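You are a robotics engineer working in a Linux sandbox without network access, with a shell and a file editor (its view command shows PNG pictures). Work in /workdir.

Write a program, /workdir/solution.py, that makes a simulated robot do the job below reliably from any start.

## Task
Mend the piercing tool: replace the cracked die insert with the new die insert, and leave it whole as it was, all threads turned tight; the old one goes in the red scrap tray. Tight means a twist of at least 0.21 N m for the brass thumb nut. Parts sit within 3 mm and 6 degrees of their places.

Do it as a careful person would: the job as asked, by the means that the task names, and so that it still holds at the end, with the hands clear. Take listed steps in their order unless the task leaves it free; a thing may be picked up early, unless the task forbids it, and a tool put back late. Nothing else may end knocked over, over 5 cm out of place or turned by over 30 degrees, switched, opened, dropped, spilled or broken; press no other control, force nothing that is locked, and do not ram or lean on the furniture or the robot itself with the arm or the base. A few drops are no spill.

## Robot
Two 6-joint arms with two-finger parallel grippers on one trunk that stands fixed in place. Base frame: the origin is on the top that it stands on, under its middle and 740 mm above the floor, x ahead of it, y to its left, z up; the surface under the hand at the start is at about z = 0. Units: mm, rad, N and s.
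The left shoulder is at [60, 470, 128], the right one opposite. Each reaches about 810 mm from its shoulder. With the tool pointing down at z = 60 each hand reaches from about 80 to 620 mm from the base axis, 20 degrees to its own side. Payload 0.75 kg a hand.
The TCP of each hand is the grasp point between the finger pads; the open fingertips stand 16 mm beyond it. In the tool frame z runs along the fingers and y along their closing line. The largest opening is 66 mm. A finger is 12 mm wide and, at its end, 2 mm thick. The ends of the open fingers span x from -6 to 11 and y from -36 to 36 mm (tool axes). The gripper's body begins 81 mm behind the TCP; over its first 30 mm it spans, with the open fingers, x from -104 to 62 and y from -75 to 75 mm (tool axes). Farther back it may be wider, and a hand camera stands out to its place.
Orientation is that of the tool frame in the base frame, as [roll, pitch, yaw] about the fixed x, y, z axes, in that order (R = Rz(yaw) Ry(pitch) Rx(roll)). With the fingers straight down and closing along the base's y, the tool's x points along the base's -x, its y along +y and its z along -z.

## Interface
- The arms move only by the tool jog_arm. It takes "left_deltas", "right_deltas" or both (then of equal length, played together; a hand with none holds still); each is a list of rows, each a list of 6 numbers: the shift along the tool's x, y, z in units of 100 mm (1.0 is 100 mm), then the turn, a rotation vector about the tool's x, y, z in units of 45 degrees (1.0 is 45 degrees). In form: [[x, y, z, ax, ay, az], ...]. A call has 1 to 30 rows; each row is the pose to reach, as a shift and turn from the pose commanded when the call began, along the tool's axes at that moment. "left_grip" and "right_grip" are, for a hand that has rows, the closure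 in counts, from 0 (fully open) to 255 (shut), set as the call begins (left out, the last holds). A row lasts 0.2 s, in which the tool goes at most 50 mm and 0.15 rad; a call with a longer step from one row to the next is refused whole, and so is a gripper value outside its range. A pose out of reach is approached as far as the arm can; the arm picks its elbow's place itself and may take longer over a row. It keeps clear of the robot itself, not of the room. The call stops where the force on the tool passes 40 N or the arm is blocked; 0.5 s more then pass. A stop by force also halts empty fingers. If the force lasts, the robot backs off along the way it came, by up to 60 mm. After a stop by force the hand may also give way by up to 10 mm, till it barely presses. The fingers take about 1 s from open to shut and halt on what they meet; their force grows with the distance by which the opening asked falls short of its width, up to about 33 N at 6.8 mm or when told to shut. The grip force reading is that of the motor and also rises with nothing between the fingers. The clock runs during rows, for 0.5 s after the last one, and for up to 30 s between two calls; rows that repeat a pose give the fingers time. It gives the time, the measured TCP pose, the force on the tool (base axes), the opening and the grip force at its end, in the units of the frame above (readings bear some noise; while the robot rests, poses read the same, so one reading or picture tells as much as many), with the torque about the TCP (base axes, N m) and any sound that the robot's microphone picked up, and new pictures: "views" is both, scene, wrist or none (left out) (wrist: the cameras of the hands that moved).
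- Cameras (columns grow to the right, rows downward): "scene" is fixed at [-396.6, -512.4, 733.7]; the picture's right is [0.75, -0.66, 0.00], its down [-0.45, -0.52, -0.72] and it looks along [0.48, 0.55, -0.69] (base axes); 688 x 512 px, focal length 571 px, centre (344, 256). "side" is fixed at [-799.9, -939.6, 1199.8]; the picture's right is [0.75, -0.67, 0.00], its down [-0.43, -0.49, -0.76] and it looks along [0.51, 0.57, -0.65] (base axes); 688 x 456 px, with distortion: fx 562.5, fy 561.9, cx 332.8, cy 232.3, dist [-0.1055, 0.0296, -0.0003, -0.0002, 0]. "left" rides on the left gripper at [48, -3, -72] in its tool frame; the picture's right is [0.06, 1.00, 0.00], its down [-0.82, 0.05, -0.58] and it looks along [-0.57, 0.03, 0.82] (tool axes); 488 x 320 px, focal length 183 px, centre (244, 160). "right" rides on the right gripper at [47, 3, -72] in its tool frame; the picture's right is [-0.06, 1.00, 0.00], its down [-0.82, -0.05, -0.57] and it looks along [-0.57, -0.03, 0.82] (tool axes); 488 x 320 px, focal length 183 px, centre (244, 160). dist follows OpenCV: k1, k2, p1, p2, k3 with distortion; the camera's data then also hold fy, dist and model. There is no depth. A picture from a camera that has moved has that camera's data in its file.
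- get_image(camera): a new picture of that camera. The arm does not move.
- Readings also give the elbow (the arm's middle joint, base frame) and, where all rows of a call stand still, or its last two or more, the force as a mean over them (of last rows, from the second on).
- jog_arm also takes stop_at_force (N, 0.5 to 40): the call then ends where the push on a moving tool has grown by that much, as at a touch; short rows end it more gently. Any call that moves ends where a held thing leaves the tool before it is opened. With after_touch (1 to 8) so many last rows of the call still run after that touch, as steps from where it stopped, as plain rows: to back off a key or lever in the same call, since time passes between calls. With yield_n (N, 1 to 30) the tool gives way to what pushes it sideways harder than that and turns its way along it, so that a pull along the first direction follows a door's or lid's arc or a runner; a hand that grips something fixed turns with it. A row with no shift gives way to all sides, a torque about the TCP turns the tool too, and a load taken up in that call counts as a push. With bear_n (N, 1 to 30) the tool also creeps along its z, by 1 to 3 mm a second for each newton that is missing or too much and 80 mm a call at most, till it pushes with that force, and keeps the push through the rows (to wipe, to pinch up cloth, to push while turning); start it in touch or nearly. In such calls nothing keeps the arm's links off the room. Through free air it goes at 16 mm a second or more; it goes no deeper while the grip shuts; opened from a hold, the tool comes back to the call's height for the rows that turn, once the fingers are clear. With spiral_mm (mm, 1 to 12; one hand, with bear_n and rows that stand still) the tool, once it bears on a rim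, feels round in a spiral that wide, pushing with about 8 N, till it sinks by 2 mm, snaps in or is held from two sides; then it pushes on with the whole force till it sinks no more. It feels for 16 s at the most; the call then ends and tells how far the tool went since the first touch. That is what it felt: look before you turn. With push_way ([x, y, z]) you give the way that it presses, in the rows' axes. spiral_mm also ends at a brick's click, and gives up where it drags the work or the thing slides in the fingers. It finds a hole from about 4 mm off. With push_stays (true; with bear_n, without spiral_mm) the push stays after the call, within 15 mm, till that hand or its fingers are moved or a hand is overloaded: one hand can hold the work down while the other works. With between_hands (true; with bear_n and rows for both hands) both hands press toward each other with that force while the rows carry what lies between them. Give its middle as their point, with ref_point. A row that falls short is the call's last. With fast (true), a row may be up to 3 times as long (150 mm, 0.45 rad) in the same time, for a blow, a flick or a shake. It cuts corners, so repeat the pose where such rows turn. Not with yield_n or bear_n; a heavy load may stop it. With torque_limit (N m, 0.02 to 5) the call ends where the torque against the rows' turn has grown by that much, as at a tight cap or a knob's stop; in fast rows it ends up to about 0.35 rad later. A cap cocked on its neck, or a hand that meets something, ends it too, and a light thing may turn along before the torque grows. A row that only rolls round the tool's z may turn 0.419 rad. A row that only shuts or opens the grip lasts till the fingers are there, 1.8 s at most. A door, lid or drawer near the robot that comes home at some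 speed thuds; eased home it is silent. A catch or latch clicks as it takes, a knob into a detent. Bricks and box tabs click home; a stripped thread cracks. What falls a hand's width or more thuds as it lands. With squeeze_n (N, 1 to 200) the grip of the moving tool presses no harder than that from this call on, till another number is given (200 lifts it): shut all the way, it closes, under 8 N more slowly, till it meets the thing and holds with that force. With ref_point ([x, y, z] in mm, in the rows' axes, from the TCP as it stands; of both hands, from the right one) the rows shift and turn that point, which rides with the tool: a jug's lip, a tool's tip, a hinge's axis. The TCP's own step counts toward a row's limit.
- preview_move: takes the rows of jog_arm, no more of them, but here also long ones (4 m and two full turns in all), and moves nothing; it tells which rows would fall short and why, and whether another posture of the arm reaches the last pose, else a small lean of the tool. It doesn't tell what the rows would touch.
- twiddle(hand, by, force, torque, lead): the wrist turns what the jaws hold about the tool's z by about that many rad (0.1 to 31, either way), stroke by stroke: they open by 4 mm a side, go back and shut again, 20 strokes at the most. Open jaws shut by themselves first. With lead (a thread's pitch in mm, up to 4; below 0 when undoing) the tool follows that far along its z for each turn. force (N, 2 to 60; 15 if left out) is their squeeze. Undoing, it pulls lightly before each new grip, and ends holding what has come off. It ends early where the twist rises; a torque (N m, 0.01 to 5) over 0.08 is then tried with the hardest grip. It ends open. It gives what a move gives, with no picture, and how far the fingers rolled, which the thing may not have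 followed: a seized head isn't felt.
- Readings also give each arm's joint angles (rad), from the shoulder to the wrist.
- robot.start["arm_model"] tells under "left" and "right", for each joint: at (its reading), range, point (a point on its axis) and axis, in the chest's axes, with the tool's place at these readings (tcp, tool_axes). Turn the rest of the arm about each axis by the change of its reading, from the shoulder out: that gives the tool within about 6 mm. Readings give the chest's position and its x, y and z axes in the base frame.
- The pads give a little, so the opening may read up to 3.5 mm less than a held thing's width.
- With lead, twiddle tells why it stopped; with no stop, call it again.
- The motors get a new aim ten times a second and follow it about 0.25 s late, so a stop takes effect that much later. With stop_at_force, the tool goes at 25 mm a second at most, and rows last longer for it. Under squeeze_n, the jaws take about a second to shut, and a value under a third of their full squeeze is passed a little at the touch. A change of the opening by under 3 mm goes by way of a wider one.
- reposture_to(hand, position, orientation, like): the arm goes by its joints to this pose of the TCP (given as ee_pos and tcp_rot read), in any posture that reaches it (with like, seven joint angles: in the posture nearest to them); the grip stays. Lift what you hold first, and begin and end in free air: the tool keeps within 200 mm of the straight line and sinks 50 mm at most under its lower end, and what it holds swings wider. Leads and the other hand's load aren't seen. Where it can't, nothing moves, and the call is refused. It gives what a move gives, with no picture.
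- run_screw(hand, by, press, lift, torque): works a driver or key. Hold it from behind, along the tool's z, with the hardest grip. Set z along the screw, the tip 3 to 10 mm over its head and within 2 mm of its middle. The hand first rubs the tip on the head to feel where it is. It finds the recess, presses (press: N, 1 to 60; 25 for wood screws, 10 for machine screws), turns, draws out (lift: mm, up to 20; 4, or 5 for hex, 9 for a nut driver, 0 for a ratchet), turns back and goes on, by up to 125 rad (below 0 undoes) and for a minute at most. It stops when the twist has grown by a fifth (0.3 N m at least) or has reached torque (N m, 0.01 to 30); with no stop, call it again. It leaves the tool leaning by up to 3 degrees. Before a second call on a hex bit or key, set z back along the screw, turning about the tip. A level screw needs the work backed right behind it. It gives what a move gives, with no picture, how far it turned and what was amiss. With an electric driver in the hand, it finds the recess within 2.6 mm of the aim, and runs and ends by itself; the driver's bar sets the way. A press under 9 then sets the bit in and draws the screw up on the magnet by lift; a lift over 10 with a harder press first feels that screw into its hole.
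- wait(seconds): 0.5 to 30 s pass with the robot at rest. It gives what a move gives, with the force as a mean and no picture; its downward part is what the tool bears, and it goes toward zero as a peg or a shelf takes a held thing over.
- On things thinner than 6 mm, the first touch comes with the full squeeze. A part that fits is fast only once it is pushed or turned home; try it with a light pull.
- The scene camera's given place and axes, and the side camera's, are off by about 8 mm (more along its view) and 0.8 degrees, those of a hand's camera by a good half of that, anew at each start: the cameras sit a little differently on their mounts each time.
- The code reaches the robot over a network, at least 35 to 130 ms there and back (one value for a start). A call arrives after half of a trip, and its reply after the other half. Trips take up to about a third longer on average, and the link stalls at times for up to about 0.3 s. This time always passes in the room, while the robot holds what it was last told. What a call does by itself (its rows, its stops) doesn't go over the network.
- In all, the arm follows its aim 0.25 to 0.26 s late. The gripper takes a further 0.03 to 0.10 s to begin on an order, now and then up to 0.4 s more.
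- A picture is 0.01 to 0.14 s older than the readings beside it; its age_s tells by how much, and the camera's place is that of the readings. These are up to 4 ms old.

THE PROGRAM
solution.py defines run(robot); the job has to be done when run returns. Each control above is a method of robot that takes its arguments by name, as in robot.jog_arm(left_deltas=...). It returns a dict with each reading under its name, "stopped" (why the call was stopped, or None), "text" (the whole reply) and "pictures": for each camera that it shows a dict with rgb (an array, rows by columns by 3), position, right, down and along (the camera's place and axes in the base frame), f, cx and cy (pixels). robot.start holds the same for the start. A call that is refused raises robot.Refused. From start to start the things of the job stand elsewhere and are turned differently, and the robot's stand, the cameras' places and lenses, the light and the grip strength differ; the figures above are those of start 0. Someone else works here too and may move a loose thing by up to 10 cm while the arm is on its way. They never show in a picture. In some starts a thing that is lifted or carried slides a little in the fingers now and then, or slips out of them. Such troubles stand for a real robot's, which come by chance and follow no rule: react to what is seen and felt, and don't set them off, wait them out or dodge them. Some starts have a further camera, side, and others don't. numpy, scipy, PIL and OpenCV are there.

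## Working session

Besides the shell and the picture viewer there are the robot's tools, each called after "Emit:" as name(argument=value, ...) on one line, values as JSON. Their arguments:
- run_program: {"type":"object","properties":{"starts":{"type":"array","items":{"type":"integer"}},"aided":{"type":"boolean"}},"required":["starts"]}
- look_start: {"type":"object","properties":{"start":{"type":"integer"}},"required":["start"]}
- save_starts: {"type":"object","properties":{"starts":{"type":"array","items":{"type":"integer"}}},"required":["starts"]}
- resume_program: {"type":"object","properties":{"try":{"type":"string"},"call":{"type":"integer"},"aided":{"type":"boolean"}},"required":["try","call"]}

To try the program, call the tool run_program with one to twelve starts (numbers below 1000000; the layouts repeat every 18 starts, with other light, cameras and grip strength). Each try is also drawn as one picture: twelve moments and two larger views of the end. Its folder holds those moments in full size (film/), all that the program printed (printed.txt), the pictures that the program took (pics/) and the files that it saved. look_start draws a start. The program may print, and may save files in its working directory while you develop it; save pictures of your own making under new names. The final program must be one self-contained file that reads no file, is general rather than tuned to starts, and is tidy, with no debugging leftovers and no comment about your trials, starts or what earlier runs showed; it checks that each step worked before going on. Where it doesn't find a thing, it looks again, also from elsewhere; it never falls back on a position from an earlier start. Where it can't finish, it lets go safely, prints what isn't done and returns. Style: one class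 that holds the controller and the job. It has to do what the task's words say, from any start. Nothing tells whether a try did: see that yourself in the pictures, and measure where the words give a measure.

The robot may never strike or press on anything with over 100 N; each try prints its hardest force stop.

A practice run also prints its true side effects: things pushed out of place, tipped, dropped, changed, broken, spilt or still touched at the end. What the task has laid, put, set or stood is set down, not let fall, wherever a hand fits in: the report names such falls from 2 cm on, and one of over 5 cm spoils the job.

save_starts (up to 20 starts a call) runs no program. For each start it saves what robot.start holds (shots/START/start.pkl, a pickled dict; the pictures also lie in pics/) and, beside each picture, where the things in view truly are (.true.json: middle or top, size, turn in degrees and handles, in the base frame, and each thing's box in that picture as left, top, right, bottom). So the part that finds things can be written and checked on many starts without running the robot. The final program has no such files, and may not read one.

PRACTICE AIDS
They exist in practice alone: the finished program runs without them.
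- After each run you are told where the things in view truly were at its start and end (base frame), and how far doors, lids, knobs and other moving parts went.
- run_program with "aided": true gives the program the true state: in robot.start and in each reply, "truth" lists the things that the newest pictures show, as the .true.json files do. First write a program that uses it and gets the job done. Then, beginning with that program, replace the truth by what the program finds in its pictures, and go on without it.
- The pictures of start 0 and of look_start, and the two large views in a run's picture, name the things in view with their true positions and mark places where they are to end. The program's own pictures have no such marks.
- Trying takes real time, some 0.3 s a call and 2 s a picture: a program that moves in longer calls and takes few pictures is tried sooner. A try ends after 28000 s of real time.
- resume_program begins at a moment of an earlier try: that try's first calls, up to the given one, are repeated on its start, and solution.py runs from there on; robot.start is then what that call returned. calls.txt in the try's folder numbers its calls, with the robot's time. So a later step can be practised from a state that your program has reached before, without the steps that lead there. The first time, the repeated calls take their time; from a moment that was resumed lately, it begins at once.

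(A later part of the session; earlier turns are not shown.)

View /workdir/v/a.png

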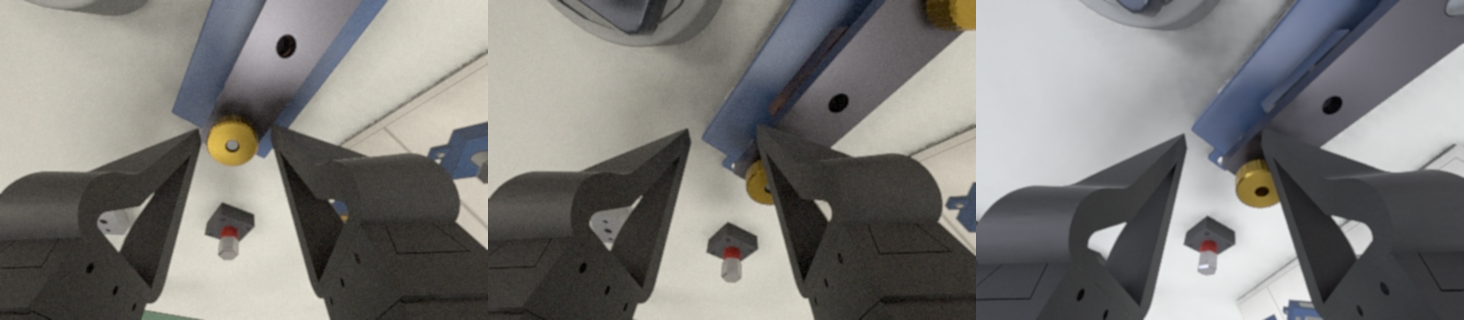

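```bash
cd /workdir && ls && wc -l src/*.py && cat ed.py mk.sh full.py mkres.py rep.py rep2.py
```

```text
__pycache__
chk.py
ck_bare.pkl
ck_insert.pkl
ck_nut.pkl
ck_nutoff.pkl
ck_nuton.pkl
ck_plate.pkl
ck_snug.pkl
core.py
devlib.py
devx.py
drop.py
dry.py
dry2.py
dump.py
e1.py
e2.py
e3.py
e4.py
ed.py
exp1.py
exp10.py
exp2.py
exp3.py
exp4.py
exp5.py
exp6.py
exp7.py
exp8.py
exp9.py
fing.py
finger.pkl
full.py
hand_obs.pkl
ident.py
leaf.npy
logs.py
mk.sh
mkres.py
mont.py
pics
prev.npy
rec.py
rep.py
rep2.py
res.py
runs
shotlib.py
shots
solution.py
src
src_016
src_020
src_021
src_025
src_old
start0
t1.py
t10.py
t11.py
t12.py
t13.py
t14.py
t15.py
t16.py
t17.py
t18.py
t19.py
t2.py
t20.py
t21.py
t22.py
t23.py
t24.py
t25.py
t26.py
t27.py
t28.py
t29.py
t3.py
t30.py
t31.py
t32.py
t33.py
t34.py
t35.py
t36.py
t37.py
t38.py
t39.py
t4.py
t40.py
t41.py
t42.py
t5.py
t6.py
t7.py
t8.py
t9.py
trlib.py
v
  201 src/a_geom.py
  174 src/b_fit.py
   29 src/c_fingers.py
   77 src/d_arm.py
   67 src/e_parts.py
  114 src/f_search.py
  238 src/g_control.py
   74 src/h_plan.py
  230 src/i_see.py
  382 src/j_job.py
    3 src/k_run.py
 1589 total
def sub(f,*pairs):
    f=__import__('glob').glob('/workdir/src/'+f+'_*.py')[0] if len(f)==1 else '/workdir/'+f
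    s=open(f).read()
    for a,b in zip(pairs[::2],pairs[1::2]):
        assert s.count(a)==1,(s.count(a),a); s=s.replace(a,b)
    open(f,'w').write(s)
def defn(f,name,new):
    """replace a whole function or method"""
    import re,glob
    f=glob.glob('/workdir/src/'+f+'_*.py')[0]; s=open(f).read()
    m=re.search(r'^( *)def '+name+r'\(.*\n(?:(?:\1 .*)?\n)*',s,re.M); assert m,name
    tail=m[0][len(m[0].rstrip('\n')):]
    open(f,'w').write(s[:m.start()]+(new.strip('\n')+tail if new else '')+s[m.end():])
cd /workdir; cat src/*.py rec.py devx.py $1 > solution.py; python3 -m py_compile solution.py
def run(robot):
    X(Rec(robot)).work()
# usage: mkres.py RUN:START CALL 'python statements on s'
from core import *
import sys,os
d=rundir(sys.argv[1]); n=int(sys.argv[2]); last=None
with open(d+'/views.pkl','rb') as f:
    while True:
        try: v=pickle.load(f)
        except EOFError: break
        if v['n']<=n: last=v
S={k:(None if T is None else np.round(T,6).tolist(),bool(s)) for k,(T,s) in last['things'].items()}
open('res.py','w').write('''def run(robot):
    for c in ('left','right','scene'): robot.start['pictures'].update(robot.get_image(camera=c)['pictures'])
    s=X(Rec(robot))
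    S=%r
    for t in s.things:
        T,seated=S[t.name]; t.T=None if T is None else np.array(T); t.sure=T is not None and t is not s.leaflet
        if hasattr(t,'seat'): s.set_seated(t,seated); t.host=s.tool if seated else s.holder if t is s.punch else None; t.engaged=0
    s.leaflet.wanted=False
    %s
'''%(S,sys.argv[3]))
os.system('./mk.sh res.py')
import re,sys,glob,numpy as np
np.set_printoptions(precision=1,suppress=True,linewidth=200)
for d in sorted(glob.glob(f'/workdir/runs/{int(sys.argv[1]):03d}_*')):
    txt=open(d+'/dev.txt').read(); print('==',d[-12:],'calls',re.findall(r'^(\d+) [A-Z]',txt,re.M)[-1],[l[3:75] for l in txt.split('\n') if l.startswith('!!')])
    mates=[];slides=[];lifts=[];low=[];downs=[]
    for b in txt.split('BRING ')[1:]:
        nm=b[:3]
        for m in b.split('MATE')[1:]:
            m=re.split('LET_GO|RECOVER',m)[0]; mates.append(nm+str(len(re.findall(r'move.*\n.*touch',m))))
        for n,sc,ch in re.findall(r'(\d+) look.*\n +held (\S+) \d+ \[(.*?)\]',b):
            c=np.array(ch.split(),float)
            if abs(c).max()>1.5 or float(sc)<.7: slides.append('%s@%s %s %s'%(nm,n,sc,c[[0,2,4]]))
        p=b.split('PUT')[0]; z=[float(m.split()[2]) for m in re.findall(r'touch.*miss \[(.*?)\]',p.split('PICK')[-1])]
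        if z: lifts.append(min(z))
        for m in b.split('SET_DOWN')[1:]: downs.append(len(re.findall('touch',m.split('LET_GO')[0])))
    low=['%s %s'%(a[:7],s) for a,ok,s in re.findall(r'measure (.*?) (True|False) (\S+)',txt) if float(s)<.7]
    print('  mates',*mates,'| lifts',lifts,'| downs',downs,'| maxFz',max(abs(int(x)) for x in re.findall(r'Fz (\S+)',txt)),'| tight',[re.findall(r'roll 0.03 .* twist (\S+)',t)[-1] for t in txt.split('TIGHTEN')[1:]])
    if slides: print('  held',len(slides),*slides[:7],sep=' | ')
    if low: print('  low',low[:10])
    o=set(re.findall(r'# \d+ .*?((?:out of reach|stopped in row \d+ \(\w+ hand\): (?!the torque)|sound|heard).{0,90})',txt))
    if o: print('  ',list(o)[:4])
import re,sys,glob
for d in sorted(glob.glob(f'/workdir/runs/{int(sys.argv[1]):03d}_*'+(sys.argv[2] if len(sys.argv)>2 else ''))):
    o='== '+d[-7:]
    for l in open(d+'/dev.txt'):
        if l.startswith('!! DROP'): o+='\n '+l[8:11].upper()
        elif m:=re.search(r'recognise .* (True|False) \[(.*?)\] yaw \S+ tilt (\d+)(?: TRUE \[(.*?)\] yaw \S+ tilt (\d+))?',l):
            e=[float(x) for x in m[2].split()]
            o+=' [%s'%('z%.0f t%s'%(e[2],m[3]) if m[1]=='True' else 'no')
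            if m[4]: t=[float(x) for x in m[4].split(',')]; o+='/z%.0f t%s d%.0f'%(t[2],m[5],((e[0]-t[0])**2+(e[1]-t[1])**2)**.5)
            o+=']'
        elif m:=re.search(r"^(\d+) PICK .*\('(\w).*', (.*), (.*)\)",l):
            if not o.endswith(('OK','FAIL')): o+=' %s:%s%s'%(m[1],m[2].upper(),m[4])
        elif l.startswith('!! OK'): o+=' OK'
        elif l.startswith('!! FAIL'): o+=' FAIL'
        elif m:=re.search(r"^!! (\d+) (\w+) (.*)",l):
            k=[v for w,v in (('slipped','slip'),('force','FORCE'),('get down','nodown'),("isn't where",'gone'),('missed','missed'),('no hand','nohand'),('no room','noroom'),('nowhere','unseen'),('steps far','STEP'),('clear way','noway'),('sticks','sticks')) if w in m[3]]
            o+=' !%s@%s'%(k[0] if k else m[3][:60],m[2][:4]) if k!=['slip'] or m[2]!='put' or not o[-3:].isupper() else ''
    print(o)
```

```bash
cd /workdir && cat src/j_job.py src/k_run.py
```

```text
    # ------------------------------------------------------------ handling parts

    def best_place(self, arm, part, in_hand, host):
        """The best of the poses in which a part may be put on a host, and the length of its lead there."""
        if host is self.tool:
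            seat = raised(part.seat, THREAD * (part.shape is NUT))
            places = [host.T @ seat @ flat(0, 0, 0, turn * DEG) for turn in part.fits]
        elif host is self.holder:
            places = [host.T @ flat(0, 0, 5, turn * DEG) for turn in range(0, 360, 30)]
        else:
            places = [host.T @ flat(x, 0, 4, turn * DEG) for x in (0, -20, 20) for turn in range(0, 360, 45)]
        lead = 0 if host is self.tray else part.lead
        merit = self.comfort(arm, places @ inv(in_hand), self.balls(width_in(part, in_hand) + PLAY, part, in_hand),
                             (part, host), (0, max(lead + 10, 25) if lead else 40))
        return Record(merit=merit.max(), T=places[merit.argmax()], lead=lead)

    def best_spot(self, arm, hand_over):
        """The best free spot on the table for the load, as near to upright as it can be set down."""
        part, in_hand = arm.load, arm.load.in_hand
        opening, turn = width_in(part, in_hand) + PLAY, np.arctan2(in_hand[1, 0], -in_hand[1, 1]) / DEG
        spots = self.tool.T @ [flat(x, y, 0, yaw * DEG) for x in range(-150, 151, 25) for y in range(-195, 196, 15)
                               for yaw in range(0, 360, 90) if abs(x) > 110 or abs(y) > 70]
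        for tilt in (0, 90, -90, 180)[part is self.punch:]:
            places = spots @ grounded(part.shape, -tilt * DEG * in_hand[1, :3])
            merit = self.comfort(arm, places @ inv(in_hand), self.balls(opening, part, in_hand), (part,), (0, 40))
            if merit.max() > 0:
                places, merit = places[merit > 0], merit[merit > 0]
                if hand_over:
                    leans = [lean for lean in RIGHTING_LEANS if 0 < abs(tilt) - abs(lean) < 60] or [0]
                    turns = (turn, turn + 180) if tilt or len(part.grasps) > 2 else part.grasps
                    grasps = [grasp_on(part, places[0], one, lean) for one in turns for lean in leans]
                    ahead = np.max([[self.comfort(one, places @ grasp, self.balls(opening), (part,), (0, 40))
                                     for one in self.arms] for grasp in grasps], 0)
                    merit = (merit + (ahead.max(0) if tilt else ahead.min(0))) / 2
                merit -= 0.08 * norm((places - self.tool.T @ part.seat)[:, :2, 3])
                return Record(merit=merit.max(), T=places[merit.argmax()], lead=0)
        return Record(merit=-1)

    def best_grasp(self, part, host):
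        """The arm and grasp that suit both where the part is and where it is to go, or else where it is."""
        T, offers = self.place_of(part), []
        turns, leans = (part.grasps, (0,)) if part.host else (sorted({0, 90, 180, 270, *part.grasps}), LEANS)
        for arm, turn in itertools.product(self.arms, turns):
            plumb = inv(grasp_on(part, np.eye(4), turn, 0))
            width = width_in(part, plumb)
            there = self.best_place(arm, part, plumb, host).merit if host else 1
            for lean in leans:
                grasp, key = grasp_on(part, T, turn, lean), (arm.name, turn, lean)
                merit = self.comfort(arm, [T @ grasp], self.balls(width + PLAY), (part, part.host), (0, 25))[0]
                cost = (2 * arm.resting + 15 * part.tried.count(key) + 20 * (turn not in part.grasps)
                        + 4 * abs(wrap(lean, 90)) ** 0.4 + 200 * abs(T @ grasp)[2, 1]
                        + (32 + 15 * len(part.tried)) * ((abs(lean) + 35) // 90))
                if merit > 0 and width < WIDE_OPEN - 8:
                    offers.append(Record(merit=merit + there - cost, arm=arm, grasp=grasp, width=width, key=key,
                                         direct=there > 0 and not lean and turn in part.grasps))
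        return max(offers, key=lambda offer: offer.merit, default=None)

    def shove(self, part):
        """Push a part that no hand can grasp along the table, to where the fingers have room."""
        points, offers = apply(part.T, part.shape.edges[:, :3]), []
        for arm, turn, side, length in itertools.product(self.arms, range(0, 360, 90), (1, -1), range(40, 161, 20)):
            yaw = yaw_of(part.T) + turn * DEG
            way = side * flat(0, 0, 0, yaw)[:3, 0]
            start = hand_at(*(points.mean(0) - way * (np.ptp(points @ way) / 2 + 20))[:2], points[:, 2].min() + 20, yaw)
            poses = [shifted(start, share * length * way) for share in np.linspace(0, 1, 5)]
            grasps = [shifted(upright(part.T), (length - 15) * way) @ hand_at(0, 0, part.grip, one * DEG) for one in part.grasps]
            balls = self.balls(6, part, inv(start) @ part.T)
            on_way = min(self.comfort(arm, poses, balls, (part,), (0, 25)).min(),
                         self.comfort(arm, poses, balls + (0, 0, 0, 4), (part, self.tool)).min())
            after = max(self.comfort(one, grasps, self.balls(50), (part,), (0, 25)).max() for one in self.arms)
            if min(on_way, after) > 0:
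                offers.append((on_way + after - 0.2 * length, arm, start, poses[-1]))
        if not offers:
            raise RuntimeError("no hand can get at the %s" % part.name)
        _, arm, start, end = max(offers, key=lambda offer: offer[0])
        self.use(arm)
        self.travel(arm, self.above(arm, start, 45))
        self.look(arm)
        self.grip(arm, 6)
        part.sure, part.T = False, shifted(part.T, 0.8 * (end - start)[:3, 3])
        self.move(arm, start, end, step=5)
        self.move(arm, self.above(arm, shifted(end, 10 * unit((start - end)[:3, 3])), 45))

    def above(self, arm, T, height):
        """The pose that high over T, or as high as the arm reaches."""
        poses = np.array([raised(T, h) for h in np.linspace(height, 0, 12)])
        return poses[np.argmax(posture(arm.chain, poses, GRIPPER).spare > 4)]

    def pick(self, part, offer):
        arm, grasp = offer.arm, offer.grasp
        part.tried.append(offer.key)
        self.use(arm)
        for height in (45, 22):
            before = self.place_of(part)
            if height == 45:
                self.travel(arm, self.above(arm, before @ grasp, height))
            else:
                self.move(arm, raised(before @ grasp, height), opening=offer.width + PLAY)
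            view = self.look(arm)
            if not part.seated:
                part.sure = self.measure(view, part)
                if not part.sure or norm((part.T - before)[:2, 3]) > 15:
                    raise InterruptedError("the %s isn't where it was" % part.name)
        part.T = self.place_of(part)
        goal = part.T @ grasp
        self.move(arm, raised(goal, 4), step=6)
        self.settle(arm, goal)
        if norm((goal - self.tcp(arm))[:3, 3]) > 4:
            part.sure = part.seated
            raise InterruptedError("the hand doesn't get down to the %s" % part.name)
        self.grip(arm, 0)
        if abs(arm.opening + 1 - offer.width) > 4:
            part.sure, part.fallen = part.seated, not part.seated
            raise InterruptedError("the fingers missed the %s" % part.name)
        part.in_hand = inv(grasp)
        part.in_hand[[0, 2], 3] = (inv(self.tcp(arm)) @ part.T)[[0, 2], 3]
        self.set_seated(part, False)
        self.take_load(arm, part)
        self.lift(arm, part.lead if part.T[2, 3] > 20 or part.host is self.holder else 0)

    def lift(self, arm, lead):
        part, start = arm.load, self.tcp(arm)
        for height in np.arange(9, lead + 10, 8) if lead else ():
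            if self.push(arm, raised(start, height), 1, 4.5) > 6.8:
                self.push(arm, start, -1, 2)
                self.let_go(arm)
                part.engaged = PITCH * (part.host is self.tool)
                raise InterruptedError("the %s sticks" % part.name)
        part.host = None
        self.move(arm, self.above(arm, start, lead + 22 if lead else 42))
        self.inspect(arm)

    def let_go(self, arm):
        part = arm.load
        self.take_load(arm, None)
        self.relax(arm)
        self.grip(arm, arm.opening + PLAY)
        self.move(arm, self.above(arm, self.tcp(arm), 42))

    def put(self, arm, host, hand_over=False):
        part = arm.load
        for _ in range(3):
            place = self.best_place(arm, part, part.in_hand, host) if host else self.best_spot(arm, hand_over)
            if place.merit < 0:
                raise InterruptedError("there is no room to put the %s" % part.name)
            self.travel(arm, self.above(arm, place.T @ inv(part.in_hand), place.lead + 22 if place.lead else 42))
            view = self.inspect(arm)
            if host in (None, self.tool):
                break
            before = host.T
            if not self.measure(view, host):
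                self.locate(host)
            elif norm((host.T - before)[:2, 3]) < 6:
                place.T = host.T @ inv(before) @ place.T
                break
        else:
            raise InterruptedError("the %s keeps moving" % host.name)
        if place.lead:
            self.mate(arm, host, inv(host.T) @ place.T)
        else:
            self.set_down(arm, place.T)
        part.host = host
        self.let_go(arm)
        part.T = squared(part.shape, part.T, 1)
        part.fallen = part.T[2, 2] < 0.5
        seen = self.measure(self.look(arm), part)
        if not seen or host is self.tool and norm((part.T - place.T)[:3, 3] * (1, 1, 0.7)) > 3.2:
            part.sure, part.fallen = False, True

    def park(self, arm):
        """Put the load where it can be grasped anew."""
        part = arm.load
        stands = part is self.punch and self.best_place(arm, part, part.in_hand, self.holder).merit > 0
        self.put(arm, self.holder if stands else None, True)

    def set_down(self, arm, place):
        goal = place @ inv(arm.load.in_hand)
        self.move(arm, raised(goal, 8))
        for depth in (1, 4.5, 8, 11.5):
            self.move(arm, raised(goal, -depth), step=2.5, touching=True)
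            if (self.tcp(arm) - goal)[2, 3] + depth > 1.8:
                return

    def mate(self, arm, host, seat):
        """Line the load up over its pins by sight, and lower it in steps, lightly, till it sits."""
        part = arm.load
        pins = np.outer(part.pins, (1, 0, 0))

        def hand(height, offset):
            return host.T @ seat @ pose(offset + height * UP) @ inv(part.in_hand)

        def misses():
            return apply(inv(host.T @ seat) @ self.place_of(part), pins) - pins

        for offset in np.r_[np.zeros((2, 3)), 1.2 * ROUND[::4]]:
            for gap in (13, 7):
                self.move(arm, hand(part.lead + gap, offset), step=4)
                view = self.inspect(arm)
                if host is not self.tool:
                    self.measure(view, host)
            for gap in (4.5, 3.5, 2.8, 2.2, 1.8):
                self.move(arm, hand(part.lead + gap, offset), step=2)
                if norm((misses() - offset)[:, :2]).max() < 0.55:
                    break
            start = raised(self.tcp(arm), -misses()[:, 2].mean())
            outward = unit((start[:3, 3] - arm.shoulder) * (1, 1, 0))
            start = shifted(start, outward * (outward @ (hand(0, offset) - start)[:3, 3]))
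            for height in (*np.arange(part.lead - 4, 0, -5), -3):
                entering = height == part.lead - 4
                self.push(arm, raised(start, height), -1, 1.8 - min(height, 0), (1.4,) if entering else (1.4, 2.2, 2.2))
                if entering and len(pins) > 1:
                    self.inspect(arm)
                if misses()[:, 2].max() > max(height, 0) + 2.3:
                    break
            else:
                return
            self.move(arm, raised(self.tcp(arm), part.lead + 4 - misses()[:, 2].min()), step=3, touching=True)
        raise InterruptedError("the %s doesn't go into its place" % part.name)

    def recover(self):
        """After a mishap: put down what a hand still holds, or else open it and draw it back."""
        for arm in self.arms:
            if not arm.resting:
                if not arm.load:
                    self.grip(arm, arm.opening + PLAY)
                hand = self.tcp(arm)
                self.move(arm, self.above(arm, hand, np.clip(125 - hand[2, 3], 5, 42)))
                if arm.load:
                    self.park(arm)

    def find_again(self, part):
        with contextlib.suppress(RuntimeError):
            self.locate(part)
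        if not part.sure:
            part.fallen = True
            self.withdraw()
            self.locate(part)
        part.host = None
        if part.T[2, 2] > 0.99:
            if norm((part.T - self.tool.T @ part.seat)[:2, 3]) < 4:
                part.host = self.tool
            elif (np.abs(apply(inv(self.tray.T), part.T[:3, 3])) < (72, 52, 10)).all():
                part.host = self.tray
        part.engaged = PITCH * (part.host is self.tool)

    def bring(self, part, host):
        """Take a part to a host, or to the table; where no grasp will do for both ends, grasp it anew on the way."""
        for _ in range(6):
            if not part.sure:
                self.find_again(part)
            if part.host is host is self.tray:
                return
            if part.shape is NUT and part.engaged > 0:
                self.screw(part, -1)
            offer = self.best_grasp(part, self.holder if part is self.punch and part.fallen else host)
            if not offer:
                self.shove(part)
                continue
            self.pick(part, offer)
            if offer.direct:
                self.put(offer.arm, host)
            else:
                self.park(offer.arm)
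            if part.sure and not part.fallen and part.host is host:
                self.set_seated(part, host is self.tool and part.shape is not NUT)
                part.tried.clear()
                return
        raise InterruptedError("the %s didn't get to its place" % part.name)

    # ------------------------------------------------------------ turning the nuts

    def best_strokes(self, nut):
        """The arm and the range of its wrist's turns that best reach round a nut."""
        turns, offers = np.arange(-150, 151, 15) * DEG, []
        for arm in self.arms:
            merit = self.comfort(arm, [self.at_nut(arm, nut, 0, turn) for turn in turns], self.balls(NUT_OPENING),
                                 (nut, self.tool), (0, 25))
            offers += [(merit[first:last + 1].min() + 0.5 * (last - first), arm, turns[first], turns[last])
                       for first in range(len(turns)) for last in range(first + 6, min(first + 18, len(turns)))
                       if merit[first:last + 1].min() > 0]
        if not offers:
            raise RuntimeError("no hand can turn the %s" % nut.name)
        return max(offers, key=lambda offer: offer[0])[1:]

    def at_nut(self, arm, nut, height, turn):
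        x, y, z = apply(self.tool.T, nut.seat[:3, 3])
        return hand_at(x, y, z + height + nut.grip, np.arctan2(arm.shoulder[1] - y, arm.shoulder[0] - x) + turn)

    def gauge_nut(self, arm, nut):
        """Correct how far a nut has risen above its seat by what the open hand's camera sees."""
        nut.T = self.tool.T @ raised(nut.seat, nut.rise)
        view = self.look(arm)
        T = inv(view.T) @ nut.T
        found = fit(view, NUT, T, T, (0.2, 0.2, 3, 0.002, 0.002, 0.002), self.blockers(view, nut))
        nut.rise += found.change[2] * (found.score > 0.6)

    def screw(self, nut, way):
        """Turn a nut, stroke by stroke, down till it is tight (way 1) or up till it is free (way -1)."""
        arm, low, high = self.best_strokes(nut)
        first, turned = high if way > 0 else low, 0.0
        self.use(arm)
        self.travel(arm, self.above(arm, self.at_nut(arm, nut, nut.rise, first), 42))
        self.look(arm)
        self.set_seated(nut, False)
        self.move(arm, self.at_nut(arm, nut, nut.rise + 5, first), step=6, opening=NUT_OPENING)
        while turned < 2.5 * THREAD:
            self.gauge_nut(arm, nut)
            if way < 0 and nut.engaged < 0 and nut.rise > THREAD - 0.8:
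                nut.rise, nut.T = THREAD, self.tool.T @ raised(nut.seat, THREAD)
                break
            self.settle(arm, self.at_nut(arm, nut, nut.rise, first))
            self.grip(arm, 0)
            if way > 0 and nut.rise > THREAD - 0.8:
                self.move(arm, raised(self.tcp(arm), -1.5), touching=True)
            step, angle = (0.07, min(high - low - 0.8, 2)) if way > 0 and nut.rise < 1.6 else (0.35, high - low)
            snug = self.roll(arm, way * angle, way * angle * PITCH / (2 * np.pi), step,
                             torque_limit=0.18 if way > 0 else 1.5)["stopped"]
            self.set_seated(nut, way > 0 and snug and nut.rise < 2 and self.tighten(arm))
            self.relax(arm)
            self.grip(arm, NUT_OPENING)
            if nut.seated:
                break
            back = self.wrist_turn(arm, self.tcp(arm)) - first
            self.roll(arm, back)
            nut.rise = np.clip(nut.rise + back * PITCH / (2 * np.pi), 0, THREAD)
            turned += angle * PITCH / (2 * np.pi)
            nut.engaged += way * angle * PITCH / (2 * np.pi)
        else:
            raise RuntimeError("the %s doesn't turn %s" % (nut.name, "tight" if way > 0 else "free"))
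        self.move(arm, self.above(arm, self.tcp(arm), 42))

    def tighten(self, arm):
        """Turn on in small steps till the twist is well above what counts as tight."""
        for _ in range(32):
            self.roll(arm, 0.025)
            if arm.twist > TIGHT:
                return True
        return False

    # ------------------------------------------------------------ the job

    def steps(self):
        yield "find the tool, the tray, the holder and the new insert", self.survey
        yield "take the punch out", self.bring, self.punch, self.holder
        for nut in self.nuts:
            yield "take off the " + nut.name, self.bring, nut, None
        yield "take the stripper plate off", self.bring, self.plate, None
        yield "put the cracked insert in the scrap tray", self.bring, self.old, self.tray
        for part in (self.new, self.plate, *self.nuts, self.punch):
            yield "fit the " + part.name, self.bring, part, self.tool
            if part.shape is NUT:
                yield "tighten the " + part.name, self.screw, part, 1
        yield "draw the hands back", self.withdraw

    def withdraw(self):
        for arm in self.arms:
            self.rest(arm)

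    def persist(self, step, *arguments):
        """Do a step; where it fails, put things right and try it again."""
        for attempt in range(8):
            try:
                if attempt:
                    self.recover()
                return step(*arguments)
            except (InterruptedError, self.robot.Refused) as trouble:
                print("Trying again: %s." % trouble)
        raise RuntimeError("a step keeps failing")

    def work(self):
        steps = list(self.steps())
        try:
            while steps:
                self.persist(*steps[0][1:])
                steps.pop(0)
        except (RuntimeError, ValueError, cv2.error) as trouble:
            print("Stopped, because %s. Not done: %s." % (trouble, "; ".join(step[0] for step in steps)))
            for step in (self.recover, self.withdraw):
                with contextlib.suppress(RuntimeError):
                    self.persist(step)



def run(robot):
    Mender(robot).work()
```

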